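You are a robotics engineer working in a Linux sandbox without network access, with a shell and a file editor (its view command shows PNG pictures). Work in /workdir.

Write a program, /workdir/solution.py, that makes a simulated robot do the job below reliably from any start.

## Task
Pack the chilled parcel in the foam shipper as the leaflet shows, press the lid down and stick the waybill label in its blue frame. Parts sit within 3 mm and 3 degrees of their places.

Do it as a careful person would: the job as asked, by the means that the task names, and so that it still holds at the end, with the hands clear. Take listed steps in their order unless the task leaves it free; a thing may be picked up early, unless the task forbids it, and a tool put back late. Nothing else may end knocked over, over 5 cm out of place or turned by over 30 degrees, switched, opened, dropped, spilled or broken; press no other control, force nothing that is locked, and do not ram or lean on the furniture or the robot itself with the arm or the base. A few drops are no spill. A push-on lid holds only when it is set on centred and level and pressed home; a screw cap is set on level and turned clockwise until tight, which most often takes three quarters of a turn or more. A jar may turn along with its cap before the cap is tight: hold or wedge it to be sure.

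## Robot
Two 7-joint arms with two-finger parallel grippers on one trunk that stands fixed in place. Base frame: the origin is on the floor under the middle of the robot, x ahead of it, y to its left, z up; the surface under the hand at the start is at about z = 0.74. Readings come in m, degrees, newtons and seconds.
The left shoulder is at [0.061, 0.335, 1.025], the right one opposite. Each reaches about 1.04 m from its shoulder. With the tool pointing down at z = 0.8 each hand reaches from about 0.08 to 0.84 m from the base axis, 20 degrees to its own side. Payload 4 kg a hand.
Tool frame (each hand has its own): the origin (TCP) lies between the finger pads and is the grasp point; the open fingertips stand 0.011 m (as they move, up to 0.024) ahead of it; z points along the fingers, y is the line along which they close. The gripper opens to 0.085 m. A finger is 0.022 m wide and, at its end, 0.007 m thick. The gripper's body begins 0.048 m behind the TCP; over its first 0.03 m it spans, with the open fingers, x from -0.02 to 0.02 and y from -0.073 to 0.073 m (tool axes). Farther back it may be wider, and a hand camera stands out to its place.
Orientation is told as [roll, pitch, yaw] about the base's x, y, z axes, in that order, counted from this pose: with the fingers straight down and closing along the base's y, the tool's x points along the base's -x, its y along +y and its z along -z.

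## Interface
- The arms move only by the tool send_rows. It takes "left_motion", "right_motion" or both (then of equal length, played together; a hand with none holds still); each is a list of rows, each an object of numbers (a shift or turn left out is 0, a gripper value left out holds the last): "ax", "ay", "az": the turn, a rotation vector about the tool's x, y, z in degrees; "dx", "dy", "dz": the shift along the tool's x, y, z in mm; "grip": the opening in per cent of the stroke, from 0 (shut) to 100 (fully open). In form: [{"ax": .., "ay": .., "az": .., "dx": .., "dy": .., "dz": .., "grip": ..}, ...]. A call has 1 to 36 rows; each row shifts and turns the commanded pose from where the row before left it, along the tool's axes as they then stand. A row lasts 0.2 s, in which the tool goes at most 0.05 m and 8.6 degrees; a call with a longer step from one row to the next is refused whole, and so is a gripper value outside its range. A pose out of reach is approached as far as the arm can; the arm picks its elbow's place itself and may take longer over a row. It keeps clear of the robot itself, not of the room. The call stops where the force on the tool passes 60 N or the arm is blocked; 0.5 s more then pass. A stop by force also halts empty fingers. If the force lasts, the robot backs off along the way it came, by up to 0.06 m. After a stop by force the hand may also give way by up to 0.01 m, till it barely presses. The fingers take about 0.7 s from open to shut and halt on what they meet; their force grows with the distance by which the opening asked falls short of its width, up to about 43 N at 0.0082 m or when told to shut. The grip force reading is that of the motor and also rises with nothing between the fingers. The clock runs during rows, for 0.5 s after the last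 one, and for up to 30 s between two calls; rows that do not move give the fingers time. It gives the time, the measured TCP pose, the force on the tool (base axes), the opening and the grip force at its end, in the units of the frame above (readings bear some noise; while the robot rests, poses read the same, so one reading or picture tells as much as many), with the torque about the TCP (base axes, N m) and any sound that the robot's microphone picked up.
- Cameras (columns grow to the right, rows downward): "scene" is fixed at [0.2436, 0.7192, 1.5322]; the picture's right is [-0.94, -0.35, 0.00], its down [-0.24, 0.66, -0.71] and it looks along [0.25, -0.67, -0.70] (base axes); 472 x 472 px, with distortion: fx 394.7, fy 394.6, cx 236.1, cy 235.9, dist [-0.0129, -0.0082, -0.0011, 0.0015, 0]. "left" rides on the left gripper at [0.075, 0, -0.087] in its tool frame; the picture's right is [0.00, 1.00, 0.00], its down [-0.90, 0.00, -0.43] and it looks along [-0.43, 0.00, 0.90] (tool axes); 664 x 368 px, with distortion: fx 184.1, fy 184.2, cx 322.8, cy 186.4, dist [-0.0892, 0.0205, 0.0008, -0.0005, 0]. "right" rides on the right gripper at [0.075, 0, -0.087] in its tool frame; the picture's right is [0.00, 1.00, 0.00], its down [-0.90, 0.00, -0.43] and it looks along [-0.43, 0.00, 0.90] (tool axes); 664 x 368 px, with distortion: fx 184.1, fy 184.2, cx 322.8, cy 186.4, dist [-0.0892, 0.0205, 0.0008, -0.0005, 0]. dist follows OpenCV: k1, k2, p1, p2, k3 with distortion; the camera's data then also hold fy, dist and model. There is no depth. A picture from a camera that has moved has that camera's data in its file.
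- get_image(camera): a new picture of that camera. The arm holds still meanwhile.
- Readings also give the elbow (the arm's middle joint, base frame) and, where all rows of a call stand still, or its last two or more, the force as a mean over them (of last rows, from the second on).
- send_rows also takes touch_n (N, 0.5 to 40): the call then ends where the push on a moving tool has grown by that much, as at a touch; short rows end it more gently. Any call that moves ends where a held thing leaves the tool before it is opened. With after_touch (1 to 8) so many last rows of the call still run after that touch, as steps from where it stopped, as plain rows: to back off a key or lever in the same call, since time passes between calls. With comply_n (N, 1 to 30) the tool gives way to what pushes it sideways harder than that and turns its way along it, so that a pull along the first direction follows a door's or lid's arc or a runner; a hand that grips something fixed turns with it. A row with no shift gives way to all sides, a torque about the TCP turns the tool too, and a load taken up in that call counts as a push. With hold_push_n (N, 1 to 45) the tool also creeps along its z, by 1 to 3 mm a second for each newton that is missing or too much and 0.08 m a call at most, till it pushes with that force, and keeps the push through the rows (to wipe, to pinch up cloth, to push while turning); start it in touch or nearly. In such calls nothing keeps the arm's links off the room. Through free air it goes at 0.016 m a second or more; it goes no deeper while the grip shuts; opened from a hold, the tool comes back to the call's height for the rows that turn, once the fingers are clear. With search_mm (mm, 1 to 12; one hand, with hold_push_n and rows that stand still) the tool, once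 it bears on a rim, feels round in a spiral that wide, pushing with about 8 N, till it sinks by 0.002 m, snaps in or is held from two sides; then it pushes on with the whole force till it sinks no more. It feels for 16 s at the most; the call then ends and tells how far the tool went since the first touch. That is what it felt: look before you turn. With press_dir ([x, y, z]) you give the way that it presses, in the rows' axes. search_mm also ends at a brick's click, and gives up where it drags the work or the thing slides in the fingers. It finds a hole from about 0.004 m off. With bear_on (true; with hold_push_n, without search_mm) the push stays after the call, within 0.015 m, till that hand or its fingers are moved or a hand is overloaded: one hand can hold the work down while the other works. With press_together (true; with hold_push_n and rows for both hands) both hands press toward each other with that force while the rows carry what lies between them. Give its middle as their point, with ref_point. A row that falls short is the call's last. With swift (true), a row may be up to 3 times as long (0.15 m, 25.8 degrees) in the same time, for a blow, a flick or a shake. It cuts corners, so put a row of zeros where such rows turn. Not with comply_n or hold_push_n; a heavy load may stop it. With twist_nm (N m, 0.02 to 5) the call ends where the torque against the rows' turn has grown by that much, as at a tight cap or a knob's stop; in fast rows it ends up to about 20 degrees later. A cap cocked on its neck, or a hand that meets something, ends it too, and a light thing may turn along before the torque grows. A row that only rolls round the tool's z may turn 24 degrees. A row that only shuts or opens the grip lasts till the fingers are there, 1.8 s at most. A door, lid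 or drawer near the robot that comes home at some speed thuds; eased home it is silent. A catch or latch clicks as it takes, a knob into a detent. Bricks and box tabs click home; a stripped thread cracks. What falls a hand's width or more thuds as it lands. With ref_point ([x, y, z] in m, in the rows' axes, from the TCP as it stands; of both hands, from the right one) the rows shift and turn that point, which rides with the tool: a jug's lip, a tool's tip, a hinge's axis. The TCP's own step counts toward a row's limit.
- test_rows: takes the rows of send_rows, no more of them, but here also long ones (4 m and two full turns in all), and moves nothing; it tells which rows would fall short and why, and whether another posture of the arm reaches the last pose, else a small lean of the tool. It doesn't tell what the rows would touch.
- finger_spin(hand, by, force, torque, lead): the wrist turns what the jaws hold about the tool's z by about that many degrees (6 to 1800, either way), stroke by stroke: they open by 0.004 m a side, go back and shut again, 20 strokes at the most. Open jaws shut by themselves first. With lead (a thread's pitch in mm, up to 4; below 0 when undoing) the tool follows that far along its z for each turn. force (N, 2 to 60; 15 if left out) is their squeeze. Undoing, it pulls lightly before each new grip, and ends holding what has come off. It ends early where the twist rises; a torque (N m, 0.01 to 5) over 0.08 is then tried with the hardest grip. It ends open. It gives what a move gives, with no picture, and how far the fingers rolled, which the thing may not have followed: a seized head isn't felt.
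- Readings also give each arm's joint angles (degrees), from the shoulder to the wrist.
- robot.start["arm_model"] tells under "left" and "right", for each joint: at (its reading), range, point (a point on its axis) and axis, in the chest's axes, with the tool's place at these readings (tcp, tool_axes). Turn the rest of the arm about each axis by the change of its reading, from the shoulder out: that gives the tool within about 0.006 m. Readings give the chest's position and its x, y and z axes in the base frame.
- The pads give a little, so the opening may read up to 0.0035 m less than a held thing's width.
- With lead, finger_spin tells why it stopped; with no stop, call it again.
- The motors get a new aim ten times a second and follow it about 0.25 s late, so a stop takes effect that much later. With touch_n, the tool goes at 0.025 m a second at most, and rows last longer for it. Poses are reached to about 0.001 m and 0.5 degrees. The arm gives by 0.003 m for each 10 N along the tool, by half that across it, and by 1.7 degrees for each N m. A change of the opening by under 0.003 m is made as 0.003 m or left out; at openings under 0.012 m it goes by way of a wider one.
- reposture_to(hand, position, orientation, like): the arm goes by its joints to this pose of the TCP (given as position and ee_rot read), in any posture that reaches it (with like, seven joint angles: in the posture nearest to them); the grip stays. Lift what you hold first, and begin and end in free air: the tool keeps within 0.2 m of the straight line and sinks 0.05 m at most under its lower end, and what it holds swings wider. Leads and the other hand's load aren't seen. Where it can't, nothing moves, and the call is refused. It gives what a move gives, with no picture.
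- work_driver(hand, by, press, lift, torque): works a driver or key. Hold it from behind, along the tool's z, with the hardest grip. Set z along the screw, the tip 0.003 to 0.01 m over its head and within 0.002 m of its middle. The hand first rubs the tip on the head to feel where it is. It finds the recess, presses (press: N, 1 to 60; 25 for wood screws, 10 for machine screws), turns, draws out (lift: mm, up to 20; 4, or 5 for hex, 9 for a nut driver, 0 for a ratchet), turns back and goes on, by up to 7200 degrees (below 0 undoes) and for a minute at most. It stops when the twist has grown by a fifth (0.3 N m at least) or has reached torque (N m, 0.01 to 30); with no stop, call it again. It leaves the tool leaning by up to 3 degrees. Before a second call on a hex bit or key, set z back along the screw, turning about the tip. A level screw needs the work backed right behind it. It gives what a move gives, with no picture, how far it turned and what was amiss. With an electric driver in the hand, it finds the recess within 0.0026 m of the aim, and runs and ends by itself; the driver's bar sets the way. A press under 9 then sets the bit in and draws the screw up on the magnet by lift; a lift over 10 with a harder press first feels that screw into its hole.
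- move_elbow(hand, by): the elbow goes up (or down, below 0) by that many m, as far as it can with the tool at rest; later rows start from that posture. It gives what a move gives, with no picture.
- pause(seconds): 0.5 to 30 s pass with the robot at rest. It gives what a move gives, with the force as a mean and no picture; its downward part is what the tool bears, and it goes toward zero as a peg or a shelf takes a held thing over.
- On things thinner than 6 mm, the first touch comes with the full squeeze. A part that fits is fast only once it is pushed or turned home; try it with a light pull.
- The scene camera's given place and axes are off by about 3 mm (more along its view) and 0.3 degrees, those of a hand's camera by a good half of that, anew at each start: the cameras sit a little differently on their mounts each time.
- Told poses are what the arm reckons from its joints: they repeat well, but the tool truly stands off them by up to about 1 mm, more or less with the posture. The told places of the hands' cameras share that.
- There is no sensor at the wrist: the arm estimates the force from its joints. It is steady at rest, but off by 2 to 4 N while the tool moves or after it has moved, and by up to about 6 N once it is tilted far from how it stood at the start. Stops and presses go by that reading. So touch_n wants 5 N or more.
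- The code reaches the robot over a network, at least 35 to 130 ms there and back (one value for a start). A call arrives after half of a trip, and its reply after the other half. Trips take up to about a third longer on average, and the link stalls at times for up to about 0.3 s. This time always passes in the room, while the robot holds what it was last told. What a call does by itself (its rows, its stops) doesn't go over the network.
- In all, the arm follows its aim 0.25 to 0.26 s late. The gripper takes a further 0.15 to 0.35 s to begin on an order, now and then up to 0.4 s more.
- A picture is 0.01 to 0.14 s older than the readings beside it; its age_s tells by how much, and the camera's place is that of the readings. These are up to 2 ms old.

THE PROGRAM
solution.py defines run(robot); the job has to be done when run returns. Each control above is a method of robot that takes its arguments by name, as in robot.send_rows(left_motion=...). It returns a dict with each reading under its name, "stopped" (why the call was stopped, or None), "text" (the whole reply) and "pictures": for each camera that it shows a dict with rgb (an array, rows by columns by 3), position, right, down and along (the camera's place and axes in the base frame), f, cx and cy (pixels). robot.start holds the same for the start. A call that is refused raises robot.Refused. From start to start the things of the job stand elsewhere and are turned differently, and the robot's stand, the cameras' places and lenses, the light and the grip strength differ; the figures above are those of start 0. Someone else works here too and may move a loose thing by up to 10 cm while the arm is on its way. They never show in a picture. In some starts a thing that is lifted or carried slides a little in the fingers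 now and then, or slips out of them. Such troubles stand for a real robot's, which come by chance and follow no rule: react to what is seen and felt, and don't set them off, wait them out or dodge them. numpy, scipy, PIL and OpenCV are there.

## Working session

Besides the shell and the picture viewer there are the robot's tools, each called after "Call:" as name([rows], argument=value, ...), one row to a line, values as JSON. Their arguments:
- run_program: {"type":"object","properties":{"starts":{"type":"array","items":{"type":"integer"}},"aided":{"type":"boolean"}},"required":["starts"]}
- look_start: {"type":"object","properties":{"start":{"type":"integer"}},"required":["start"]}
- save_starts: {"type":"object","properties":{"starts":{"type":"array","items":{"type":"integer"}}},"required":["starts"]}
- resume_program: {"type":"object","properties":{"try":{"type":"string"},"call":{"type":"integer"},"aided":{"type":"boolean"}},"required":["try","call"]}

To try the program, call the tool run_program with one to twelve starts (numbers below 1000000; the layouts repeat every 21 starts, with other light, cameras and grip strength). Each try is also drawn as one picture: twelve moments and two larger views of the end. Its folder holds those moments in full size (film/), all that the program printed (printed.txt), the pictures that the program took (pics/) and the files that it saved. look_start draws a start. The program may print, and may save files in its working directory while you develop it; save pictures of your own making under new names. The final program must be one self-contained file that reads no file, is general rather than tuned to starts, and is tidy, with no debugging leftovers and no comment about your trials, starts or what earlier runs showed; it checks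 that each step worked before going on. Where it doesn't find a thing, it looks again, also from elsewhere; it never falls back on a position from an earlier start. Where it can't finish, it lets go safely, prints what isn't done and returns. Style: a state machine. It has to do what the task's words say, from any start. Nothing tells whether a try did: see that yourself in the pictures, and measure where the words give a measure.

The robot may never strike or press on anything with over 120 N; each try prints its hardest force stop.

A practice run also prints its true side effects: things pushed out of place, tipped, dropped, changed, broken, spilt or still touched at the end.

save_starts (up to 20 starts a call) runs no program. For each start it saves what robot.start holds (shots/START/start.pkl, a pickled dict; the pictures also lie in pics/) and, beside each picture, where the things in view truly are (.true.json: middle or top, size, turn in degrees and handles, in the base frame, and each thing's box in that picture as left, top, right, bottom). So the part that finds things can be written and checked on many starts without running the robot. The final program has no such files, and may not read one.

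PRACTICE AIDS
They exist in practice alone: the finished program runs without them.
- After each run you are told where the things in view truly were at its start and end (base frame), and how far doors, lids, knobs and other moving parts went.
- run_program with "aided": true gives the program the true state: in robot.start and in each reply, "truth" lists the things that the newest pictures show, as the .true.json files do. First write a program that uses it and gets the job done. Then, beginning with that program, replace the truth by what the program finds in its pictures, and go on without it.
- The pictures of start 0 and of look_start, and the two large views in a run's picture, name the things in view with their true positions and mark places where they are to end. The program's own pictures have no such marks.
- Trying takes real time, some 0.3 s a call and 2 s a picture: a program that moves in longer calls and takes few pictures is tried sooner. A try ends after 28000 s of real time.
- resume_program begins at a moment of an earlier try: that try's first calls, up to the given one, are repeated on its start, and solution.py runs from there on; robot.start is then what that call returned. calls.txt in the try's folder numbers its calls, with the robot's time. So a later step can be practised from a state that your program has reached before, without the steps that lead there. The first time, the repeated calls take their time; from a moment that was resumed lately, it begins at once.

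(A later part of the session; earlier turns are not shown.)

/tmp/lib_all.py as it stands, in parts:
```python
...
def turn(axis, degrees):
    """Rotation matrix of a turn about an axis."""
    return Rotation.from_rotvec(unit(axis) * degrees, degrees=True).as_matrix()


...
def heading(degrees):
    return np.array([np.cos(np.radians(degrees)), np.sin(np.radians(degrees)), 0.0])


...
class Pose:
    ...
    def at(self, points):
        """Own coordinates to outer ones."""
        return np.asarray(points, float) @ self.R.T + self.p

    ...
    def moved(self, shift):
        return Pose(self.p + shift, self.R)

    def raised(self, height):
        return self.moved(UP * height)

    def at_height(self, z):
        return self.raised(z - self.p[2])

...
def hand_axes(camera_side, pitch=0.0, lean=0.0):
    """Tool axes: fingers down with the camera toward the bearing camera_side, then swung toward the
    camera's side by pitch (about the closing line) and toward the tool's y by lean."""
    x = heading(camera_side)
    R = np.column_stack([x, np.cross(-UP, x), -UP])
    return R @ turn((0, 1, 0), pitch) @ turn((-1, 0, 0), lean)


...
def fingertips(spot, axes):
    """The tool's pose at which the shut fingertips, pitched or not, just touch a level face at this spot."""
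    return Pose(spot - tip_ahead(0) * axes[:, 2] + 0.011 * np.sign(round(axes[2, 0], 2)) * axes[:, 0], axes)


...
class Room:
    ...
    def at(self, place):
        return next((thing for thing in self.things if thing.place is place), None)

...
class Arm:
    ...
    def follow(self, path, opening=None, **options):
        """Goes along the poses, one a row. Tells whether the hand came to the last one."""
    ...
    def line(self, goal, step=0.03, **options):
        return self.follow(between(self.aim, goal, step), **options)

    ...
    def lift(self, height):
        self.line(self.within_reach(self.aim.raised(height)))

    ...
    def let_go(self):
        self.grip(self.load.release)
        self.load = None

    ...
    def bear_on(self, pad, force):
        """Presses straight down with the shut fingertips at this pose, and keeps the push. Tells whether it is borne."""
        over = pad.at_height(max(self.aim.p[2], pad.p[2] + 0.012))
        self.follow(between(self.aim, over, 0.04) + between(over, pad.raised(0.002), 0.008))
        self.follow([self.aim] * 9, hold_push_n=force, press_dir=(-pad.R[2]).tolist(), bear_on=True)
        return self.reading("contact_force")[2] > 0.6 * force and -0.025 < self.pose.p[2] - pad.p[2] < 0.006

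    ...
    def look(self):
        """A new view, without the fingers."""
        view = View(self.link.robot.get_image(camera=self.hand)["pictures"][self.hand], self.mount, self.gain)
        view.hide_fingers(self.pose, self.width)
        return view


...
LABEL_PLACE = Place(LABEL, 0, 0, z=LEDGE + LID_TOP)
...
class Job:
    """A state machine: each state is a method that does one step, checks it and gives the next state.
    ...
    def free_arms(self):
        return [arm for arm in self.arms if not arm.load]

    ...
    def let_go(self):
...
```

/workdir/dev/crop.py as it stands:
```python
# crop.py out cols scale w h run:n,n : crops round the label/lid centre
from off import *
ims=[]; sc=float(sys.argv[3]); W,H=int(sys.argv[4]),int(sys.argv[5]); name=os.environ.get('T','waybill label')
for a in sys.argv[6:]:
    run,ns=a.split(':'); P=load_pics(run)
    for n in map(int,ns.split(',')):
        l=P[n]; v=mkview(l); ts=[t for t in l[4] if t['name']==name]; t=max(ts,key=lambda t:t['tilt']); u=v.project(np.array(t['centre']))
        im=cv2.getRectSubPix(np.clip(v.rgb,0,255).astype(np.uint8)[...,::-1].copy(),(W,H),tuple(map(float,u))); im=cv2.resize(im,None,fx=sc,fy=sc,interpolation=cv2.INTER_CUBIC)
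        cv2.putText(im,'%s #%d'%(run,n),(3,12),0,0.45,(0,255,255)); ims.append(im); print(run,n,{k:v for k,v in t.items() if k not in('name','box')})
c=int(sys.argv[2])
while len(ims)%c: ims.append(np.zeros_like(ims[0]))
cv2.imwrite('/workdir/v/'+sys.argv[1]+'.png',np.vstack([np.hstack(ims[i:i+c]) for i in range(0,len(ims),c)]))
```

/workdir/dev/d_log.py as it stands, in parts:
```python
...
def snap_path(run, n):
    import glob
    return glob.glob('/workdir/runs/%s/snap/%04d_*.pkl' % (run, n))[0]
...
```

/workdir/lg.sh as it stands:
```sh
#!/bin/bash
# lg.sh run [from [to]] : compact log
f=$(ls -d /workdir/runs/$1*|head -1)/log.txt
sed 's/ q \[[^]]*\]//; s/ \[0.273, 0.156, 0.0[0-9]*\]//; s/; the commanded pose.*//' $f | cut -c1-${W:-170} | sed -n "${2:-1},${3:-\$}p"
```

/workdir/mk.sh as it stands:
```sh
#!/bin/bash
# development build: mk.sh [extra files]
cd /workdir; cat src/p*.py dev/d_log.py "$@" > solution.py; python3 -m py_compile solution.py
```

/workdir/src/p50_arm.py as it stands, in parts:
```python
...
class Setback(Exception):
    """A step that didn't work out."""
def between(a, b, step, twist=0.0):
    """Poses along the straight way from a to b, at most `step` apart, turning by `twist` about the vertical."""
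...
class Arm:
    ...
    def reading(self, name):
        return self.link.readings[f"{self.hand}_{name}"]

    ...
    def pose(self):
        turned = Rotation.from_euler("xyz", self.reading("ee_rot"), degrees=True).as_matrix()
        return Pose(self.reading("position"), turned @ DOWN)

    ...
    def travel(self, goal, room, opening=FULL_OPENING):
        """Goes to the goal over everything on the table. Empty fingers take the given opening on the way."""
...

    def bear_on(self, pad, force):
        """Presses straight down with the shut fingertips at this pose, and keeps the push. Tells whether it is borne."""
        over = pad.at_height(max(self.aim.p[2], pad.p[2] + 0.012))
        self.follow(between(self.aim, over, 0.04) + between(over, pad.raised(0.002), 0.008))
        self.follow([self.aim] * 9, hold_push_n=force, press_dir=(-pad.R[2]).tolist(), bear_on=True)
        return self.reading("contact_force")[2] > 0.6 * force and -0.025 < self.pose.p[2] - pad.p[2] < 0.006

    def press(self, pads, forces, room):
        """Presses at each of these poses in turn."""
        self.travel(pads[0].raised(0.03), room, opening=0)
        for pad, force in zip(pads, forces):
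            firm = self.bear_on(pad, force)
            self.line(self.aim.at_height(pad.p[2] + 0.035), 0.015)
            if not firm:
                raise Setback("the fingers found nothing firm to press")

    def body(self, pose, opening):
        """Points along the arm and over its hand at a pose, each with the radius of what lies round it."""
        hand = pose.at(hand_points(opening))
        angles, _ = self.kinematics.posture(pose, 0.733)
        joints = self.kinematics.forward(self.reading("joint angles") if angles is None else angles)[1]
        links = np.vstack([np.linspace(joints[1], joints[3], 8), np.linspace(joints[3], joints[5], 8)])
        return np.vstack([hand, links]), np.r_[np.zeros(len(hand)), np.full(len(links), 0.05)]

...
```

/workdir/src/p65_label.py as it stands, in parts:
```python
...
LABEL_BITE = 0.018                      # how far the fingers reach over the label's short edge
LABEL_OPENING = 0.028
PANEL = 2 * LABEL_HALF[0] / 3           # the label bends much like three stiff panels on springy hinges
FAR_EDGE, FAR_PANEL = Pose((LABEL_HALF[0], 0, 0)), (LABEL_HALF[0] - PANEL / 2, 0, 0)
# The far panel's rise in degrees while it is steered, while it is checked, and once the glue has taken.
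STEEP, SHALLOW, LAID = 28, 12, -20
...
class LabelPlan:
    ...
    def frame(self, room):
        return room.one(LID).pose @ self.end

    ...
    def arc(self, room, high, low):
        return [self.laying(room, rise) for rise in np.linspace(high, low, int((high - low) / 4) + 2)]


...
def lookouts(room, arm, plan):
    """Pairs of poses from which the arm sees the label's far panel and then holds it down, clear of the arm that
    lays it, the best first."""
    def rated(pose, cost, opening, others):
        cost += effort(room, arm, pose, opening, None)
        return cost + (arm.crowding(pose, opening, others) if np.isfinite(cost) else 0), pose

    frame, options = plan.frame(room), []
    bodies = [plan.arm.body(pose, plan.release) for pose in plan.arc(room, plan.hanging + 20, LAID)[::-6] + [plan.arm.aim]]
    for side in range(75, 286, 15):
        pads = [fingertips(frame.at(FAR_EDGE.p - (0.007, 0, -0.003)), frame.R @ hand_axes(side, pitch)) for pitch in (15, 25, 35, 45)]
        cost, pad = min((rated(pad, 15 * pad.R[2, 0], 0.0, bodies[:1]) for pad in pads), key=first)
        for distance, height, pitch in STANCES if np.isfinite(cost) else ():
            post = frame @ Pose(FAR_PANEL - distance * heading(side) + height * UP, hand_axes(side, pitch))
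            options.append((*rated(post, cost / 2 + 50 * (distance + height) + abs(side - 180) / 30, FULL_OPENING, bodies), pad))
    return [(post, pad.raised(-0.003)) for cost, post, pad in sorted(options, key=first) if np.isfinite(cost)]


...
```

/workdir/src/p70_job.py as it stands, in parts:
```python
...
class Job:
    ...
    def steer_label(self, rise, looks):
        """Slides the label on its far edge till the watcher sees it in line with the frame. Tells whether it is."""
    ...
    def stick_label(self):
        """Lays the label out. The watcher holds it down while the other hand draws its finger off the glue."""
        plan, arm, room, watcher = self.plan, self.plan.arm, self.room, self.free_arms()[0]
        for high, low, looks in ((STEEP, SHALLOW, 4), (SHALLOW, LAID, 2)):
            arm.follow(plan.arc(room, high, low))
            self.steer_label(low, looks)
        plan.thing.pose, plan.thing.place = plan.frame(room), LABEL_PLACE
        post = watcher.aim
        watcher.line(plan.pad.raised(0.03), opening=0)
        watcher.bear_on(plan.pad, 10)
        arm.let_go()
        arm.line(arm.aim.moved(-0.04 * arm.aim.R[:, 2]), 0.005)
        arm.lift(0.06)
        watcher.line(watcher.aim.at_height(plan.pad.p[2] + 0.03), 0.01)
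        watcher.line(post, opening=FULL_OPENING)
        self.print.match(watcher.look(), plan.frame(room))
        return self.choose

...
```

```bash
cd /workdir && W=200 ./lg.sh 050_start51 | tail -30; W=200 ./lg.sh 049_start43 | head -24; cd dev; python3 crop.py lab 3 3 170 130 048_start53:338 049_start43:356,346 050_start51:337
```

```text
  #322 pic left | label-lid [20.1, 0.8, 61.0] yaw 0.0 tilt 41 z [0.85, 0.934] lid tilt 0 | lid true-believed [1.3, -0.4, -0.0]
     fit[sight_frame] share 0.97 n129 shift [1.2, -0.7, 0.0] turn 0.1
     match [2.7, 1.0, 0.6, 27.0] 0.97
  #323 t482.4 send_ r n2 [0.4322, 0.0011, 0.9403] F [-0.9, 1.3, 2.3] w 0.0004 12.6 
  #324 pic left | label-lid [17.0, -0.0, 61.0] yaw -1.0 tilt 41 z [0.85, 0.934] lid tilt 0 | lid true-believed [1.3, -0.4, -0.0]
     fit[sight_frame] share 1.00 n129 shift [1.1, -0.8, 0.0] turn 0.0
     match [-0.1, -0.3, -0.0, 28.2] 0.98
== stick_label #324 t482.4 
  #325 t484.6 send_ r n7 [0.441, 0.0017, 0.9221] F [-1.6, 1.1, 3.8] w 0.0004 13.1 
  #326 pic left | label-lid [12.0, -0.7, 52.0] yaw -1.0 tilt 31 z [0.85, 0.916] lid tilt 0 | lid true-believed [1.3, -0.4, -0.0]
     fit[sight_frame] share 1.00 n129 shift [1.1, -0.6, 0.0] turn 0.0
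     match [-0.4, -0.5, 0.0, 12.5] 0.98
  #327 t487.8 send_ r n11 [0.4481, 0.0013, 0.8981] F [-1.5, 1.3, 1.2] w 0.0004 12.5 
  #328 pic left | label-lid [9.0, -0.6, 40.0] yaw -1.0 tilt 5 z [0.85, 0.892] lid tilt 0 | lid true-believed [1.3, -1.4, -0.0]
     fit[sight_frame] share 1.00 n129 shift [1.3, -1.5, 0.0] turn 0.1
     match [-0.6, -0.7, -0.2, 5.0] 0.98
  #329 t489.9 send_ l n5 [0.3391, -0.0055, 0.9061] F [1.7, 2.7, -0.1] w 0.0 16.1 
  #330 t491.7 send_ l n6 [0.3384, -0.0055, 0.878] F [1.1, -0.8, 1.3] w 0.0 16.1 
  #331 t494.2 send_ l n10 [0.3388, -0.0058, 0.8691] F [0.6, 1.6, 7.1] w 0.0 10.3 
  #332 t495.4 send_ r n1 [0.4482, 0.0021, 0.8982] F [-1.6, 0.4, 0.7] w 0.0119 0.1 
  #333 t497.8 send_ r n9 [0.4706, 0.0027, 0.9315] F [-1.4, 2.1, -0.4] w 0.0119 0.1 
  #334 t500.1 send_ r n4 [0.4697, 0.0024, 0.9923] F [-0.4, 0.7, 1.0] w 0.0119 0.1 
  #335 t501.6 send_ l n5 [0.3384, -0.0047, 0.901] F [2.5, 0.2, -0.8] w 0.0 16.3 
  #336 t503.3 send_ l n5 [0.2635, 0.0748, 0.9297] F [1.2, -0.1, -0.4] w 0.085 0.1 
  #337 pic left | label-lid [-1.0, 0.1, 19.0] yaw 0.0 tilt 0 z [0.85, 0.851] lid tilt 0 | lid true-believed [2.3, -0.4, -0.0]
     fit[sight_frame] share 1.00 n129 shift [2.1, -1.3, 0.0] turn 0.2
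     match [-0.9, -0.6, -0.3, 1.9] 0.98
== choose #337 t503.3 
== press_label #337 t503.3 
== end t503.3
== post_watcher #331 t503.8 
  #333 t509.4 send_ l n22 [0.5549, 0.1, 0.9095] F [0.0, -0.5, 0.7] w 0.0853 0.0 
  #334 pic left | label-lid [238.4, -206.2, 145.0] yaw -3.0 tilt 36 z [0.942, 1.009] lid tilt 0 | lid true-believed [0.5, 0.2, -0.0]
     fit[sight_frame] share 1.00 n129 shift [0.8, -0.4, 0.0] turn 0.1
== lay_label #334 t509.4 
  #336 t512.5 send_ r n8 [0.4395, -0.0184, 0.9978] F [-2.3, -1.6, -1.2] w 0.0003 32.4 
  #337 t516.3 send_ r n16 [0.3997, -0.0189, 0.9356] F [-0.8, -0.2, -0.7] w 0.0003 32.1 
  #338 pic left | label-lid [14.0, -0.8, 59.0] yaw 0.0 tilt 39 z [0.85, 0.93] lid tilt 0 | lid true-believed [0.5, 0.2, -0.0]
     fit[sight_frame] share 0.94 n129 shift [0.8, -0.3, 0.0] turn 0.1
     match [-0.8, -0.9, 0.1, 25.3] 0.97
  #339 t517.7 send_ r n2 [0.4008, -0.018, 0.9356] F [-1.3, 0.4, -1.3] w 0.0003 32.3 
  #340 pic left | label-lid [14.0, 0.2, 59.0] yaw 0.0 tilt 39 z [0.85, 0.93] lid tilt 0 | lid true-believed [0.5, 0.2, -0.0]
     fit[sight_frame] share 0.95 n129 shift [0.8, -0.4, 0.0] turn 0.1
     match [-0.1, -0.2, 0.3, 25.8] 0.96
== stick_label #340 t517.7 
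  #341 t520.1 send_ r n7 [0.3923, -0.0178, 0.9173] F [-0.9, -1.0, -0.2] w 0.0003 32.2 
  #342 pic left | label-lid [10.0, 0.2, 50.0] yaw 0.0 tilt 28 z [0.85, 0.912] lid tilt 0 | lid true-believed [0.5, 0.2, -0.0]
     fit[sight_frame] share 1.00 n129 shift [0.8, -0.3, 0.0] turn 0.1
     match [-0.4, 0.1, 0.2, 9.9] 0.97
  #343 t523.2 send_ r n11 [0.3859, -0.0172, 0.8933] F [1.0, 0.7, -1.2] w 0.0003 32.3 
  #344 pic left | label-lid [7.0, 2.1, 38.0] yaw 0.0 tilt 6 z [0.85, 0.888] lid tilt 0 | lid true-believed [0.5, -0.8, -0.0]
     fit[sight_frame] share 1.00 n129 shift [1.0, -0.9, 0.0] turn 0.1
     match [-0.9, 1.5, 0.2, 0.9] 0.97
  #345 t524.6 send_ r n2 [0.3869, -0.0182, 0.893] F [-1.7, 1.3, -1.0] w 0.0003 32.4 
048_start53 338 {'centre': [0.584, -0.057, 0.85], 'size': [0.092, 0.13, 0.0], 'yaw': 3.0, 'tilt': 0, 'foot_top_z': [0.85, 0.85]}
049_start43 356 {'centre': [0.44, -0.02, 0.85], 'size': [0.092, 0.13, 0.0], 'yaw': -91.0, 'tilt': 0, 'foot_top_z': [0.849, 0.851]}
049_start43 346 {'centre': [0.448, -0.019, 0.869], 'size': [0.092, 0.13, 0.0], 'yaw': -91.0, 'tilt': 6, 'foot_top_z': [0.85, 0.888]}
050_start51 337 {'centre': [0.4, -0.002, 0.85], 'size': [0.092, 0.13, 0.0], 'yaw': 94.0, 'tilt': 0, 'foot_top_z': [0.85, 0.851]}
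```

View /workdir/v/lab.png

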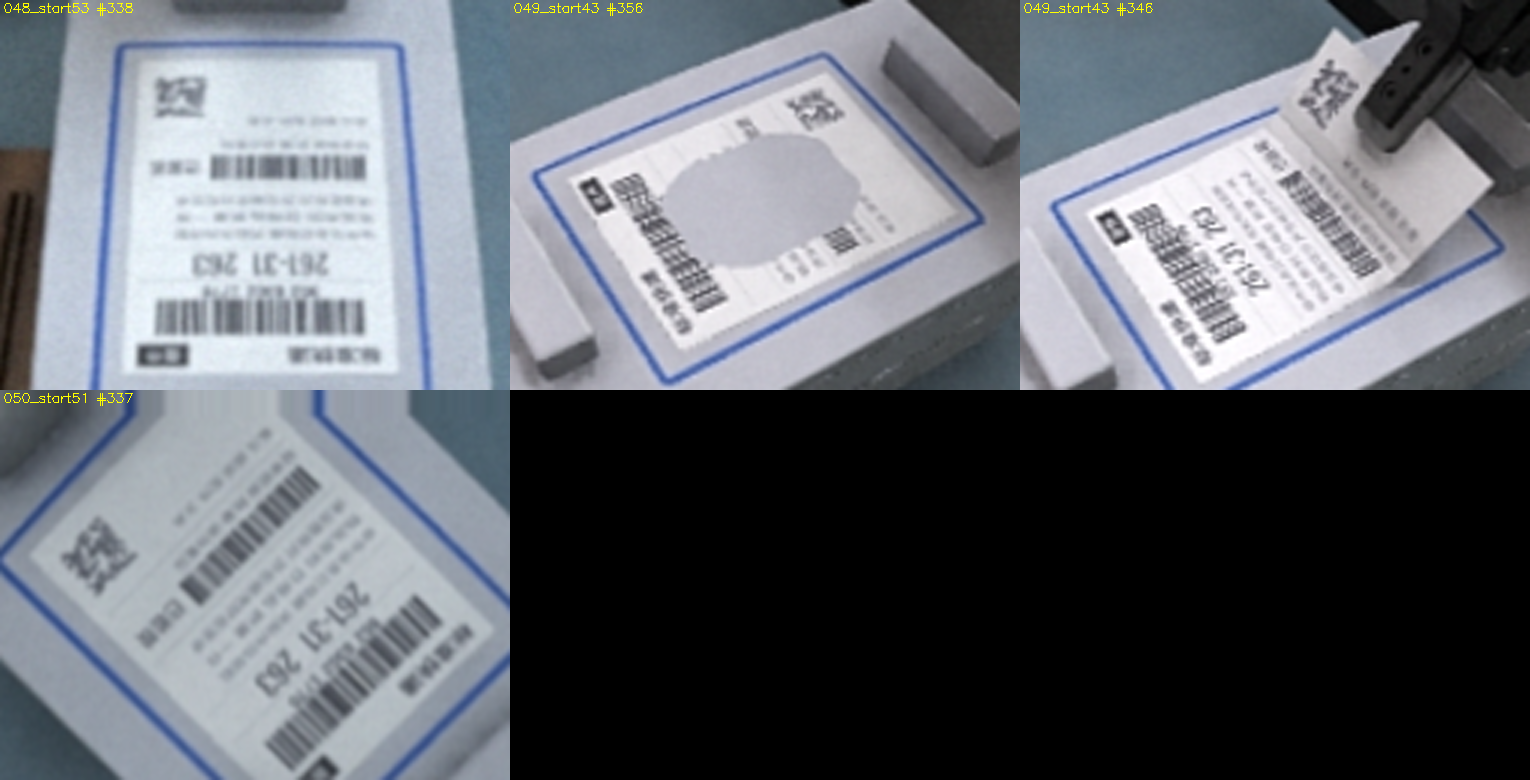

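```bash
cd /workdir && python3 - <<'E'
p='src/p65_label.py'; s=open(p).read()
s=s.replace("""        pads = [fingertips(frame.at(FAR_EDGE.p - (0.007, 0, -0.003)), frame.R @ hand_axes(side, pitch)) for pitch in (15, 25, 35, 45)]
""","""        spot = frame.at(FAR_EDGE.p + (0.006 * abs(heading(side)[1]) - 0.004, 0, 0.003))
        pads = [fingertips(spot, frame.R @ hand_axes(side, pitch)) for pitch in (15, 25, 35, 45)]
""")
open(p,'w').write(s)
p='src/p70_job.py'; s=open(p).read()
s=s.replace("""        for high, low, looks in ((STEEP, SHALLOW, 4), (SHALLOW, LAID, 2)):
            arm.follow(plan.arc(room, high, low))
            self.steer_label(low, looks)
""","""        arm.follow(plan.arc(room, STEEP, SHALLOW))
        self.steer_label(SHALLOW, 4)
        arm.follow(plan.arc(room, SHALLOW, LAID))
""").replace("watcher.bear_on(plan.pad, 10)","watcher.bear_on(plan.pad, 8)")
open(p,'w').write(s)
E
cat > dev/x23.py <<'E'
RESUME = (snap_path('045_start43', 331), 'post_watcher')
STOP_AT = lambda job, name: name == 'press_label'
E
./mk.sh dev/x23.py
```

```text
(no output)
```

Call:
resume_program(try="045_start43", call=331, aided=true)

```text
start 43: the program ran to its end; ended at 540 s after 23 calls; force stops 0; side effects: none; picture: runs/051_start43/film.png
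truly, at the start (base frame, m): foam shipper middle [0.441, -0.019, 0.771], turned 179.0 degrees; long divider middle [0.763, 0.03, 0.767], turned -90.0 degrees; short divider middle [0.725, 0.03, 0.767], turned -90.0 degrees; short divider middle [0.687, 0.03, 0.767], turned -90.0 degrees; chilli sauce bottle middle [0.439, -0.174, 0.779], turned -140.0 degrees; honey bottle middle [0.658, -0.117, 0.779], turned -2.0 degrees; chilli sauce bottle middle [0.584, -0.163, 0.779], turned -13.0 degrees; chilli sauce bottle middle [0.767, -0.371, 0.779], turned -164.0 degrees; honey bottle middle [0.44, -0.34, 0.779], turned -113.0 degrees; chilli sauce bottle middle [0.528, -0.249, 0.779], turned -150.0 degrees; ice brick middle [0.665, 0.395, 0.774], turned -122.0 degrees; ice brick middle [0.877, 0.392, 0.774], turned -53.0 degrees; ice brick middle [0.593, 0.279, 0.774], turned -31.0 degrees; ice brick middle [0.49, 0.157, 0.774], turned -156.0 degrees; foam lid middle [0.399, 0.346, 0.777], turned 25.0 degrees; waybill label middle [0.716, -0.232, 0.815], turned -94.0 degrees
truly, at the end (base frame, m): foam shipper middle [0.441, -0.02, 0.771], turned 179.0 degrees; foam lid middle [0.44, -0.02, 0.831], turned -1.0 degrees; waybill label middle [0.441, -0.02, 0.85], turned -91.0 degrees; leaflet middle [0.897, 0.081, 0.873], turned -90.0 degrees; label feeder middle [0.734, -0.234, 0.777], turned -94.0 degrees
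```

```bash
cd /workdir && W=200 ./lg.sh 051_start43 | tail -22; sed -n 1,60p runs/045_start52/calls.txt | tail -12; ls runs/045_start52/snap runs/045_start42/snap runs/045_start46/snap | tr '\n' ' ' | cut -c1-1500
```

```text
  #342 pic left | label-lid [10.0, 1.2, 50.0] yaw 0.0 tilt 28 z [0.85, 0.912] lid tilt 0 | lid true-believed [0.5, 0.2, -0.0]
     fit[sight_frame] share 1.00 n129 shift [0.8, -0.1, 0.0] turn 0.1
     match [-0.7, 1.0, -0.1, 11.4] 0.97
  #343 t521.7 send_ r n2 [0.3926, -0.0183, 0.9173] F [-2.1, -2.0, -0.7] w 0.0003 32.3 
  #344 pic left | label-lid [10.0, 0.2, 50.0] yaw 0.0 tilt 29 z [0.85, 0.912] lid tilt 0 | lid true-believed [0.5, 0.2, -0.0]
     fit[sight_frame] share 1.00 n129 shift [0.8, -0.2, 0.0] turn 0.1
     match [0.1, -0.4, -0.1, 10.0] 0.97
  #345 t524.9 send_ r n11 [0.3869, -0.0179, 0.8931] F [-0.8, -1.2, -1.4] w 0.0003 32.0 
  #346 t526.7 send_ l n6 [0.5033, -0.0239, 0.9061] F [-0.4, -0.6, 0.8] w 0.0 32.2 
  #347 t528.5 send_ l n6 [0.5035, -0.0237, 0.8774] F [0.8, -0.9, 0.9] w 0.0 32.0 
  #348 t531.1 send_ l n10 [0.5046, -0.0239, 0.8695] F [-0.1, -0.4, 5.1] w 0.0 33.0 
  #349 t532.8 send_ r n1 [0.3866, -0.0181, 0.8931] F [-0.4, -0.5, -1.3] w 0.0119 0.2 
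  #350 t535.2 send_ r n9 [0.361, -0.0172, 0.924] F [-0.8, -0.8, -2.2] w 0.0119 0.1 
  #351 t536.6 send_ r n4 [0.361, -0.017, 0.9844] F [-1.5, -0.5, -2.7] w 0.0119 0.0 
  #352 t538.2 send_ l n5 [0.5043, -0.0241, 0.8997] F [1.0, -0.7, 0.1] w 0.0 31.5 
  #353 t540.0 send_ l n6 [0.5545, 0.1008, 0.9099] F [0.1, -1.1, 0.5] w 0.0853 0.1 
  #354 pic left | label-lid [1.0, 0.0, 19.0] yaw 0.0 tilt 0 z [0.849, 0.851] lid tilt 0 | lid true-believed [0.5, -0.8, -0.0]
     fit[sight_frame] share 1.00 n129 shift [1.0, -1.3, 0.0] turn 0.2
     match [0.0, -0.7, -0.1, -4.4] 0.85
== choose #354 t540.0 
== press_label #354 t540.0 
== end t540.0
49 67.4 s send_rows
50 67.5 s test_rows
51 69.0 s send_rows
52 70.0 s send_rows
53 71.0 s send_rows
54 71.1 s test_rows
55 73.5 s send_rows
56 73.6 s get_image
57 73.7 s test_rows
58 77.7 s send_rows
59 77.8 s get_image
60 78.0 s test_rows
runs/045_start42/snap: 0041_choose.pkl 0058_recover.pkl 0060_show_divider.pkl 0067_recover.pkl 0069_seek.pkl 0077_choose.pkl 0099_choose.pkl 0121_choose.pkl 0143_choose.pkl 0165_choose.pkl 0172_recover.pkl 0174_seek.pkl 0180_choose.pkl  runs/045_start46/snap: 0040_choose.pkl 0058_choose.pkl 0074_choose.pkl 0093_choose.pkl 0114_choose.pkl 0117_choose.pkl 0135_choose.pkl 0151_choose.pkl 0168_choose.pkl 0188_choose.pkl 0205_choose.pkl 0218_recover.pkl 0220_seek.pkl 0226_choose.pkl 0235_recover.pkl 0239_recover.pkl 0243_recover.pkl 0247_recover.pkl 0251_recover.pkl 0255_recover.pkl 0259_recover.pkl 0271_choose.pkl 0280_recover.pkl 0284_recover.pkl 0288_recover.pkl 0292_recover.pkl 0296_recover.pkl 0300_recover.pkl 0304_recover.pkl 0315_choose.pkl 0326_recover.pkl 0344_recover.pkl 0346_seek.pkl 0352_choose.pkl 0368_choose.pkl 0371_recover.pkl 0373_seek.pkl 0379_choose.pkl 0400_choose.pkl 0425_choose.pkl 0447_choose.pkl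 0469_choose.pkl  runs/045_start52/snap: 0040_choose.pkl 0051_recover.pkl 0053_seek.pkl 0059_choose.pkl 0081_choose.pkl 0084_recover.pkl 0086_seek.pkl 0092_choose.pkl 0114_choose.pkl 0136_choose.pkl 0159_choose.pkl 0162_recover.pkl 0164_seek.pkl 0171_choose.pkl 
```

```bash
cd /workdir && cat > dev/x24.py <<'E'
RESUME = (snap_path('045_start43', 331), 'post_watcher')
STOP_AT = lambda job, name: name == 'press_label'
def _stick(self):
    plan, arm, room, watcher = self.plan, self.plan.arm, self.room, self.free_arms()[0]
    arm.follow(plan.arc(room, STEEP, SHALLOW))
    self.steer_label(SHALLOW, 4)
    arm.follow(plan.arc(room, SHALLOW, LAID))
    plan.thing.pose, plan.thing.place = plan.frame(room), LABEL_PLACE
    post = watcher.aim
    watcher.line(plan.pad.raised(0.03), opening=0)
    watcher.look()
    watcher.bear_on(plan.pad, 8)
    watcher.look()
    arm.let_go()
    watcher.look()
    for k in range(5):
        arm.line(arm.aim.moved(-0.008 * arm.aim.R[:, 2]), 0.005)
        watcher.look()
    arm.lift(0.06)
    watcher.line(watcher.aim.at_height(plan.pad.p[2] + 0.03), 0.01)
    watcher.look()
    return self.choose
Job.stick_label = _stick
E
./mk.sh dev/x24.py
```

```text
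(no output)
```

Call:
resume_program(try="045_start43", call=331, aided=true)

```text
start 43: the program ran to its end; ended at 541 s after 32 calls; force stops 0; side effects: none; picture: runs/052_start43/film.png
truly, at the start (base frame, m): foam shipper middle [0.441, -0.019, 0.771], turned 179.0 degrees; long divider middle [0.763, 0.03, 0.767], turned -90.0 degrees; short divider middle [0.725, 0.03, 0.767], turned -90.0 degrees; short divider middle [0.687, 0.03, 0.767], turned -90.0 degrees; chilli sauce bottle middle [0.439, -0.174, 0.779], turned -140.0 degrees; honey bottle middle [0.658, -0.117, 0.779], turned -2.0 degrees; chilli sauce bottle middle [0.584, -0.163, 0.779], turned -13.0 degrees; chilli sauce bottle middle [0.767, -0.371, 0.779], turned -164.0 degrees; honey bottle middle [0.44, -0.34, 0.779], turned -113.0 degrees; chilli sauce bottle middle [0.528, -0.249, 0.779], turned -150.0 degrees; ice brick middle [0.665, 0.395, 0.774], turned -122.0 degrees; ice brick middle [0.877, 0.392, 0.774], turned -53.0 degrees; ice brick middle [0.593, 0.279, 0.774], turned -31.0 degrees; ice brick middle [0.49, 0.157, 0.774], turned -156.0 degrees; foam lid middle [0.399, 0.346, 0.777], turned 25.0 degrees; waybill label middle [0.716, -0.232, 0.815], turned -94.0 degrees
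truly, at the end (base frame, m): foam shipper middle [0.441, -0.02, 0.771], turned 179.0 degrees; foam lid middle [0.44, -0.021, 0.831], turned -1.0 degrees; waybill label middle [0.44, -0.019, 0.85], turned -91.0 degrees; label feeder middle [0.734, -0.234, 0.777], turned -94.0 degrees; leaflet middle [0.897, 0.081, 0.873], turned -90.0 degrees
```

```bash
cd /workdir && W=200 ./lg.sh 052_start43 | tail -26; cd dev; python3 crop.py lab 3 2 250 170 052_start43:$(grep -o "#[0-9]* pic" ../runs/052_start43/log.txt | tail -9 | tr -d '#pic ' | paste -sd,) >/dev/null
```

```text
     fit[sight_frame] share 1.00 n129 shift [0.8, -0.2, 0.0] turn 0.0
     match [-0.4, 0.6, 0.3, 10.7] 0.97
  #343 t523.3 send_ r n11 [0.3864, -0.0185, 0.893] F [0.0, 0.7, -1.9] w 0.0003 32.3 
  #344 t525.1 send_ l n6 [0.5037, -0.0238, 0.9062] F [0.8, -0.2, -0.3] w 0.0 31.6 
  #345 pic left | label-lid [7.0, 0.1, 38.0] yaw 0.0 tilt 3 z [0.85, 0.888] lid tilt 0 | lid true-believed [0.5, -0.8, -0.0]
  #346 t527.1 send_ l n6 [0.5041, -0.0235, 0.8781] F [-0.6, -0.6, 0.8] w 0.0 32.0 
  #347 t529.6 send_ l n10 [0.5044, -0.0239, 0.8693] F [0.5, -1.1, 5.2] w 0.0 32.4 
  #348 pic left | label-lid [8.0, 0.1, 37.0] yaw 0.0 tilt 11 z [0.843, 0.887] lid tilt 0 | lid true-believed [-0.5, -0.8, -3.0]
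  #349 t531.5 send_ r n1 [0.3857, -0.0178, 0.8932] F [-0.6, -0.2, 0.4] w 0.0119 0.0 
  #350 pic left | label-lid [5.0, 1.1, 35.0] yaw 0.0 tilt 17 z [0.842, 0.884] lid tilt 0 | lid true-believed [-0.5, -0.8, -3.0]
  #351 t532.8 send_ r n3 [0.3808, -0.0175, 0.8991] F [-1.6, -0.2, -2.2] w 0.0119 0.0 
  #352 pic left | label-lid [4.0, 1.1, 35.0] yaw 0.0 tilt 19 z [0.842, 0.884] lid tilt 0 | lid true-believed [0.5, -0.8, -3.0]
  #353 t534.1 send_ r n3 [0.3763, -0.0182, 0.9055] F [-1.2, -0.4, -2.4] w 0.0119 0.0 
  #354 pic left | label-lid [-1.0, 1.0, 14.0] yaw 0.0 tilt 0 z [0.842, 0.842] lid tilt 0 | lid true-believed [0.5, -0.8, -3.0]
  #355 t535.4 send_ r n3 [0.3708, -0.0174, 0.9118] F [-0.2, -0.6, -2.0] w 0.0119 0.1 
  #356 pic left | label-lid [-1.0, 1.0, 14.0] yaw 0.0 tilt 0 z [0.842, 0.843] lid tilt 0 | lid true-believed [0.5, -0.8, -3.0]
  #357 t536.7 send_ r n3 [0.3655, -0.0171, 0.9184] F [0.3, -0.9, -2.6] w 0.0119 0.1 
  #358 pic left | label-lid [-0.0, 2.0, 14.0] yaw 0.0 tilt 0 z [0.842, 0.843] lid tilt 0 | lid true-believed [0.5, -1.8, -3.0]
  #359 t538.0 send_ r n3 [0.3606, -0.0176, 0.9237] F [-1.0, 0.5, -3.5] w 0.0119 0.0 
  #360 pic left | label-lid [-0.0, 2.0, 14.0] yaw 0.0 tilt 0 z [0.842, 0.843] lid tilt 0 | lid true-believed [0.5, -1.8, -3.0]
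  #361 t539.3 send_ r n3 [0.3605, -0.0175, 0.9839] F [-2.3, -0.6, -4.2] w 0.0119 0.0 
  #362 t540.9 send_ l n5 [0.5034, -0.0237, 0.9007] F [-0.4, 0.8, -0.5] w 0.0 32.2 
  #363 pic left | label-lid [-0.0, 2.0, 19.0] yaw 0.0 tilt 0 z [0.85, 0.851] lid tilt 0 | lid true-believed [0.5, -1.8, -0.0]
== choose #363 t540.9 
== press_label #363 t540.9 
== end t540.9
```

View /workdir/v/lab.png

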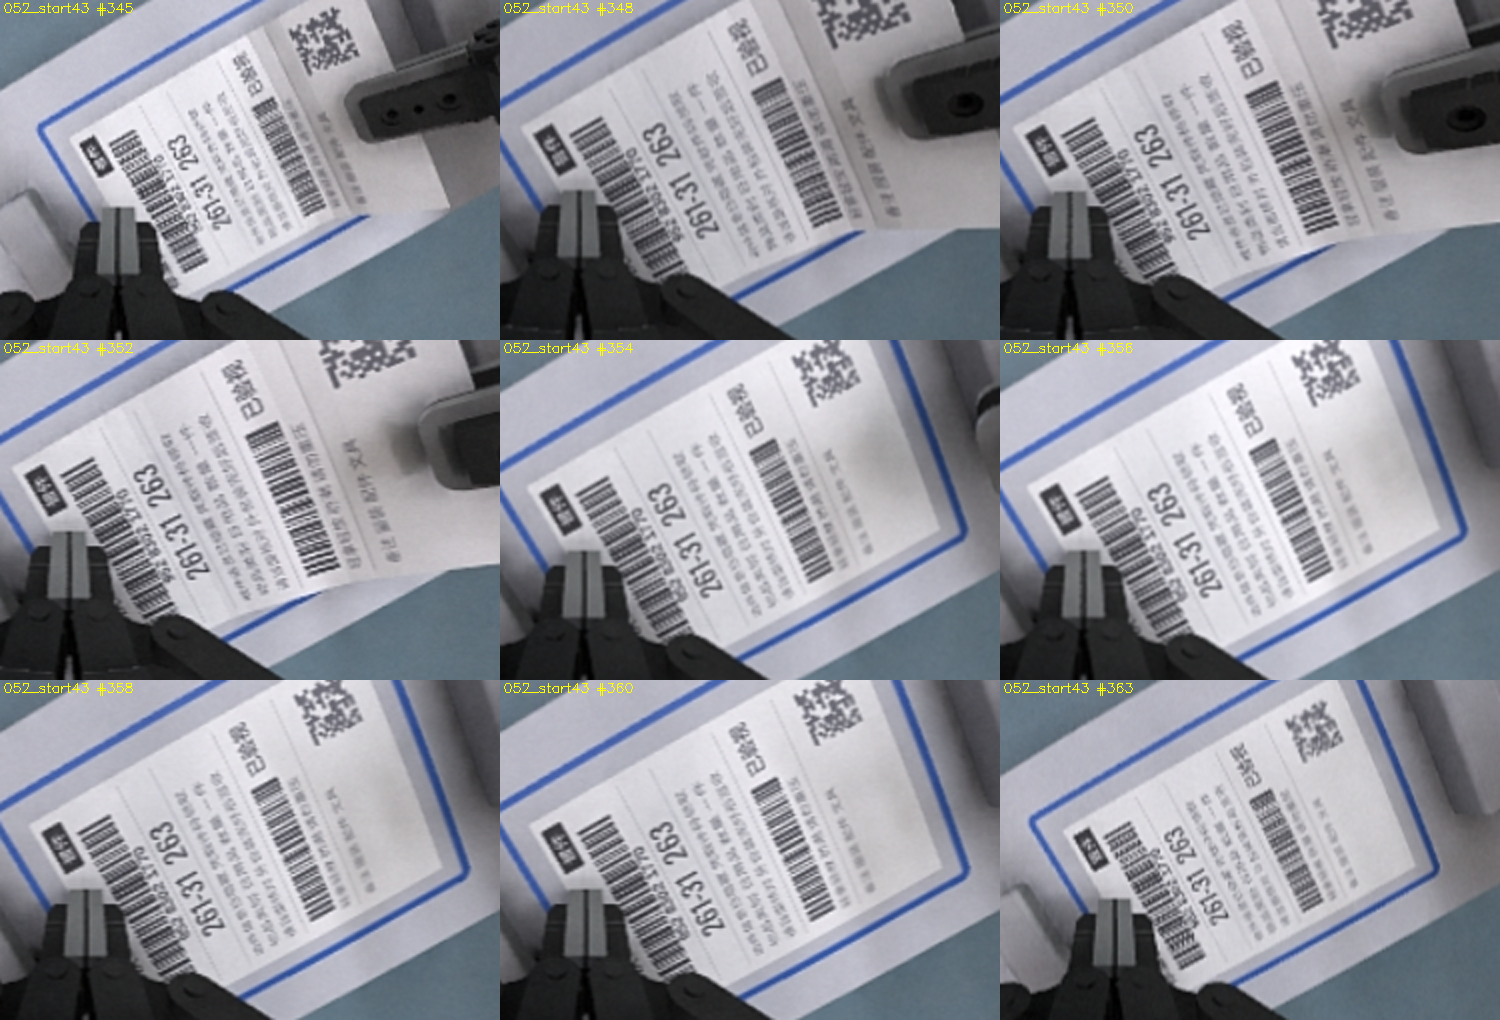

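```bash
cd /workdir && python3 - <<'E'
p='src/p70_job.py'; s=open(p).read()
old=s[s.index("        post = watcher.aim\n"):s.index("        return self.choose\n\n    def press_label")]
new='''        watcher.line(plan.pad.raised(0.03), opening=0)
        watcher.line(plan.pad.raised(-LID_GIVE), 0.005)
        arm.line(arm.aim.raised(-LID_GIVE - 0.002), 0.002)
        arm.let_go()
        arm.line(arm.aim.moved(-0.04 * arm.aim.R[:, 2]), 0.004)
        arm.lift(0.06)
        watcher.line(plan.pad.raised(0.03), 0.004)
'''
s=s.replace(old,new)
open(p,'w').write(s)
p='src/p65_label.py'; s=open(p).read()
s=s.replace("LABEL_OPENING = 0.028\n","LABEL_OPENING = 0.028\nLID_GIVE = 0.004                        # how far the soft lid is pushed in to hold the label down\n")
s=s.replace("(0.006 * abs(heading(side)[1]) - 0.004, 0, 0.003)","(0.005 * abs(heading(side)[1]) - 0.007, 0, 0.003)")
open(p,'w').write(s)
p='src/p50_arm.py'; s=open(p).read()
old=s[s.index("    def bear_on"):s.index("    def body")]
new='''    def press(self, pads, forces, room):
        """Presses straight down with the shut fingertips at each of these poses in turn."""
        self.travel(pads[0].raised(0.03), room, opening=0)
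        for pad, force in zip(pads, forces):
            over = pad.at_height(max(self.aim.p[2], pad.p[2] + 0.012))
            self.follow(between(self.aim, over, 0.04) + between(over, pad.raised(0.002), 0.008))
            self.follow([self.aim] * 9, hold_push_n=force, press_dir=(-pad.R[2]).tolist(), bear_on=True)
            firm = self.reading("contact_force")[2] > 0.6 * force and -0.025 < self.pose.p[2] - pad.p[2] < 0.006
            self.line(self.aim.at_height(pad.p[2] + 0.035), 0.015)
            if not firm:
                raise Setback("the fingers found nothing firm to press")

'''
s=s.replace(old,new)
open(p,'w').write(s)
E
cat > dev/x23.py <<'E'
RESUME = (snap_path('045_start43', 331), 'post_watcher')
def STOP_AT(job, name):
    if name == 'press_label':
        job.free_arms()[1].look(); return True
E
./mk.sh dev/x23.py
```

```text
(no output)
```

Call:
resume_program(try="045_start43", call=331, aided=true)

```text
start 43: the program ran to its end; ended at 537 s after 20 calls; force stops 0; side effects: none; picture: runs/053_start43/film.png
truly, at the start (base frame, m): foam shipper middle [0.441, -0.019, 0.771], turned 179.0 degrees; long divider middle [0.763, 0.03, 0.767], turned -90.0 degrees; short divider middle [0.725, 0.03, 0.767], turned -90.0 degrees; short divider middle [0.687, 0.03, 0.767], turned -90.0 degrees; chilli sauce bottle middle [0.439, -0.174, 0.779], turned -140.0 degrees; honey bottle middle [0.658, -0.117, 0.779], turned -2.0 degrees; chilli sauce bottle middle [0.584, -0.163, 0.779], turned -13.0 degrees; chilli sauce bottle middle [0.767, -0.371, 0.779], turned -164.0 degrees; honey bottle middle [0.44, -0.34, 0.779], turned -113.0 degrees; chilli sauce bottle middle [0.528, -0.249, 0.779], turned -150.0 degrees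; ice brick middle [0.665, 0.395, 0.774], turned -122.0 degrees; ice brick middle [0.877, 0.392, 0.774], turned -53.0 degrees; ice brick middle [0.593, 0.279, 0.774], turned -31.0 degrees; ice brick middle [0.49, 0.157, 0.774], turned -156.0 degrees; foam lid middle [0.399, 0.346, 0.777], turned 25.0 degrees; waybill label middle [0.716, -0.232, 0.815], turned -94.0 degrees
truly, at the end (base frame, m): foam shipper middle [0.441, -0.02, 0.771], turned 179.0 degrees; foam lid middle [0.44, -0.02, 0.831], turned -1.0 degrees; waybill label middle [0.439, -0.019, 0.85], turned -91.0 degrees; label feeder middle [0.734, -0.234, 0.777], turned -94.0 degrees; leaflet middle [0.897, 0.081, 0.873], turned -90.0 degrees
```

```bash
cd /workdir && W=200 ./lg.sh 053_start43 | tail -16; sed -i "s/045_start43', 331/045_start53', 316/" dev/x23.py; ./mk.sh dev/x23.py
```

```text
  #341 t520.0 send_ r n2 [0.3924, -0.0181, 0.9178] F [-1.8, 0.4, -1.2] w 0.0003 32.9 
  #342 pic left | label-lid [10.0, 0.2, 50.0] yaw 0.0 tilt 29 z [0.85, 0.912] lid tilt 0 | lid true-believed [0.5, 0.2, -0.0]
     fit[sight_frame] share 1.00 n129 shift [0.8, -0.2, 0.0] turn 0.1
     match [-0.4, 0.1, 0.5, 10.9] 0.97
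  #343 t523.3 send_ r n11 [0.3861, -0.0188, 0.8928] F [1.5, -1.0, -2.3] w 0.0003 32.2 
  #344 t525.2 send_ l n6 [0.5004, -0.0231, 0.9061] F [1.7, 0.6, 0.2] w 0.0 32.6 
  #345 t527.4 send_ l n8 [0.5005, -0.0237, 0.8732] F [-0.3, -0.7, 2.8] w 0.0 32.0 
  #346 t529.0 send_ r n5 [0.3856, -0.0181, 0.8873] F [-2.0, -1.6, -1.8] w 0.0003 31.8 
  #347 t530.2 send_ r n1 [0.3857, -0.0182, 0.8871] F [-1.9, -0.6, -1.6] w 0.0119 0.1 
  #348 t533.0 send_ r n11 [0.3601, -0.0183, 0.9176] F [-1.7, -0.3, -2.5] w 0.0119 0.1 
  #349 t534.3 send_ r n4 [0.3605, -0.018, 0.9777] F [-1.7, -1.7, -2.7] w 0.0119 0.1 
  #350 t536.9 send_ l n10 [0.4999, -0.023, 0.9056] F [-0.3, -0.4, -0.2] w 0.0 32.2 
== choose #350 t536.9 
== press_label #350 t536.9 
  #351 pic left | label-lid [-1.0, 1.0, 19.0] yaw 0.0 tilt 0 z [0.849, 0.851] lid tilt 0 | lid true-believed [0.5, -0.8, -0.0]
== end t536.9
```

Call:
resume_program(try="045_start53", call=316, aided=true)

```text
start 53: the program ran to its end; ended at 501 s after 18 calls; force stops 0; side effects: none; picture: runs/054_start53/film.png
truly, at the start (base frame, m): foam shipper middle [0.581, -0.056, 0.771], turned -87.0 degrees; long divider middle [0.763, -0.07, 0.767], turned -90.0 degrees; short divider middle [0.725, -0.07, 0.767], turned -90.0 degrees; short divider middle [0.687, -0.07, 0.767], turned -90.0 degrees; chilli sauce bottle middle [0.449, -0.336, 0.779], turned 9.0 degrees; honey bottle middle [0.386, -0.065, 0.779], turned 14.0 degrees; chilli sauce bottle middle [0.618, -0.266, 0.779], turned -134.0 degrees; chilli sauce bottle middle [0.558, -0.406, 0.779], turned 14.0 degrees; honey bottle middle [0.471, -0.467, 0.779], turned 118.0 degrees; chilli sauce bottle middle [0.371, -0.156, 0.779], turned 121.0 degrees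; ice brick middle [0.428, 0.215, 0.774], turned 25.0 degrees; ice brick middle [0.703, 0.355, 0.774], turned 165.0 degrees; ice brick middle [0.454, 0.335, 0.774], turned 35.0 degrees; ice brick middle [0.589, 0.305, 0.774], turned -77.0 degrees; foam lid middle [0.636, 0.184, 0.777], turned -1.0 degrees; waybill label middle [0.768, -0.368, 0.815], turned -66.0 degrees
truly, at the end (base frame, m): foam shipper middle [0.584, -0.055, 0.771], turned -87.0 degrees; foam lid middle [0.583, -0.055, 0.831], turned -87.0 degrees; waybill label middle [0.583, -0.055, 0.85], turned 3.0 degrees; leaflet middle [0.889, -0.02, 0.873], turned -90.0 degrees; label feeder middle [0.785, -0.36, 0.777], turned -66.0 degrees
```

```bash
cd /workdir && W=200 ./lg.sh 054_start53 | tail -16; sed -i "s/045_start53', 316/045_start51', 315/" dev/x23.py; ./mk.sh dev/x23.py
```

```text
  #324 t484.4 send_ r n7 [0.5857, -0.107, 0.9122] F [-2.2, -1.1, 1.6] w 0.0003 23.5 
  #325 pic left | label-lid [8.0, 0.6, 48.0] yaw 0.0 tilt 27 z [0.85, 0.909] lid tilt 0 | lid true-believed [-0.2, 0.4, -0.0]
     fit[sight_frame] share 1.00 n129 shift [-0.0, -0.0, 0.0] turn 0.1
     match [0.1, 0.9, 0.1, 13.0] 0.98
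  #326 t487.7 send_ r n11 [0.5867, -0.1127, 0.8878] F [-2.0, 0.2, 2.9] w 0.0003 23.2 
  #327 t489.2 send_ l n4 [0.5809, 0.0027, 0.9063] F [-0.5, 0.5, 1.6] w 0.0 23.5 
  #328 t491.4 send_ l n8 [0.5815, 0.0033, 0.8737] F [0.3, -0.4, 5.1] w 0.0 21.1 
  #329 t493.0 send_ r n5 [0.5866, -0.1128, 0.882] F [0.8, -1.9, -1.4] w 0.0003 23.7 
  #330 t494.2 send_ r n1 [0.5866, -0.1128, 0.882] F [-2.8, -1.3, 0.6] w 0.0119 0.0 
  #331 t497.2 send_ r n12 [0.5883, -0.1419, 0.9098] F [-0.5, -1.1, -1.5] w 0.0119 0.0 
  #332 t498.6 send_ r n4 [0.5879, -0.1416, 0.9696] F [-1.4, 0.1, 0.1] w 0.0119 0.0 
  #333 t501.1 send_ l n10 [0.5807, 0.0031, 0.9059] F [-1.8, 0.7, 1.5] w 0.0 23.4 
== choose #333 t501.1 
== press_label #333 t501.1 
  #334 pic left | label-lid [0.0, 0.0, 19.0] yaw 0.0 tilt 0 z [0.849, 0.852] lid tilt 0 | lid true-believed [-0.2, 0.4, -0.0]
== end t501.1
```

Call:
resume_program(try="045_start51", call=315, aided=true)

```text
start 51: the program ran to its end; ended at 502 s after 20 calls; force stops 0; side effects: none; picture: runs/055_start51/film.png
truly, at the start (base frame, m): foam shipper middle [0.397, -0.002, 0.771], turned 4.0 degrees; long divider middle [0.763, -0.02, 0.767], turned -90.0 degrees; short divider middle [0.725, -0.02, 0.767], turned -90.0 degrees; short divider middle [0.687, -0.02, 0.767], turned -90.0 degrees; chilli sauce bottle middle [0.34, -0.158, 0.779], turned 86.0 degrees; honey bottle middle [0.607, -0.15, 0.779], turned -146.0 degrees; chilli sauce bottle middle [0.609, -0.4, 0.779], turned -125.0 degrees; chilli sauce bottle middle [0.46, -0.381, 0.779], turned -177.0 degrees; honey bottle middle [0.512, -0.234, 0.779], turned 153.0 degrees; chilli sauce bottle middle [0.459, -0.143, 0.779], turned -68.0 degrees; ice brick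 middle [0.385, 0.226, 0.774], turned 61.0 degrees; ice brick middle [0.713, 0.382, 0.774], turned -1.0 degrees; ice brick middle [0.646, 0.362, 0.774], turned -121.0 degrees; ice brick middle [0.848, 0.337, 0.774], turned -26.0 degrees; foam lid middle [0.603, 0.227, 0.777], turned -8.0 degrees; waybill label middle [0.731, -0.292, 0.815], turned -89.0 degrees
truly, at the end (base frame, m): foam shipper middle [0.398, -0.002, 0.771], turned 4.0 degrees; foam lid middle [0.398, -0.001, 0.831], turned 4.0 degrees; waybill label middle [0.399, -0.002, 0.85], turned 93.0 degrees; leaflet middle [0.882, 0.019, 0.873], turned -89.0 degrees
```

```bash
cd /workdir && W=200 ./lg.sh 055_start51 | tail -16
```

```text
  #325 t484.8 send_ r n7 [0.4416, 0.0013, 0.9224] F [-1.3, 1.2, 3.8] w 0.0004 12.3 
  #326 pic left | label-lid [12.0, 0.3, 52.0] yaw 0.0 tilt 30 z [0.85, 0.916] lid tilt 0 | lid true-believed [1.3, -0.4, -0.0]
     fit[sight_frame] share 1.00 n129 shift [1.0, -0.5, 0.0] turn 0.0
     match [-0.9, -0.2, 0.4, 12.9] 0.98
  #327 t488.1 send_ r n11 [0.4482, 0.002, 0.8987] F [-1.9, 0.6, 1.3] w 0.0004 12.7 
  #328 t489.7 send_ l n5 [0.3351, -0.0058, 0.9059] F [2.1, 1.6, 0.2] w 0.0 15.9 
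  #329 t491.8 send_ l n8 [0.3346, -0.0052, 0.873] F [1.0, -1.9, 3.7] w 0.0 16.5 
  #330 t493.4 send_ r n5 [0.4484, 0.0019, 0.8929] F [-0.2, 1.2, 2.5] w 0.0004 12.9 
  #331 t494.6 send_ r n1 [0.4484, 0.002, 0.893] F [-0.9, 0.9, 2.1] w 0.0119 0.1 
  #332 t497.3 send_ r n11 [0.4707, 0.004, 0.9258] F [-0.8, 1.7, 0.2] w 0.0119 0.0 
  #333 t499.3 send_ r n4 [0.4718, 0.0034, 0.9776] F [-1.1, 0.7, 0.5] w 0.0119 0.0 right hand out of reach, approached as far as the arm can: row 3 (row 3: joint 6 at its end (1 is at the shoulder); sh
  #334 t501.9 send_ l n10 [0.3359, -0.0057, 0.9057] F [2.3, -0.8, 0.1] w 0.0 16.2 
== choose #334 t501.9 
== press_label #334 t501.9 
  #335 pic left | label-lid [-0.9, 1.1, 19.0] yaw -1.0 tilt 0 z [0.85, 0.851] lid tilt 0 | lid true-believed [1.3, 0.6, -0.0]
== end t501.9
```

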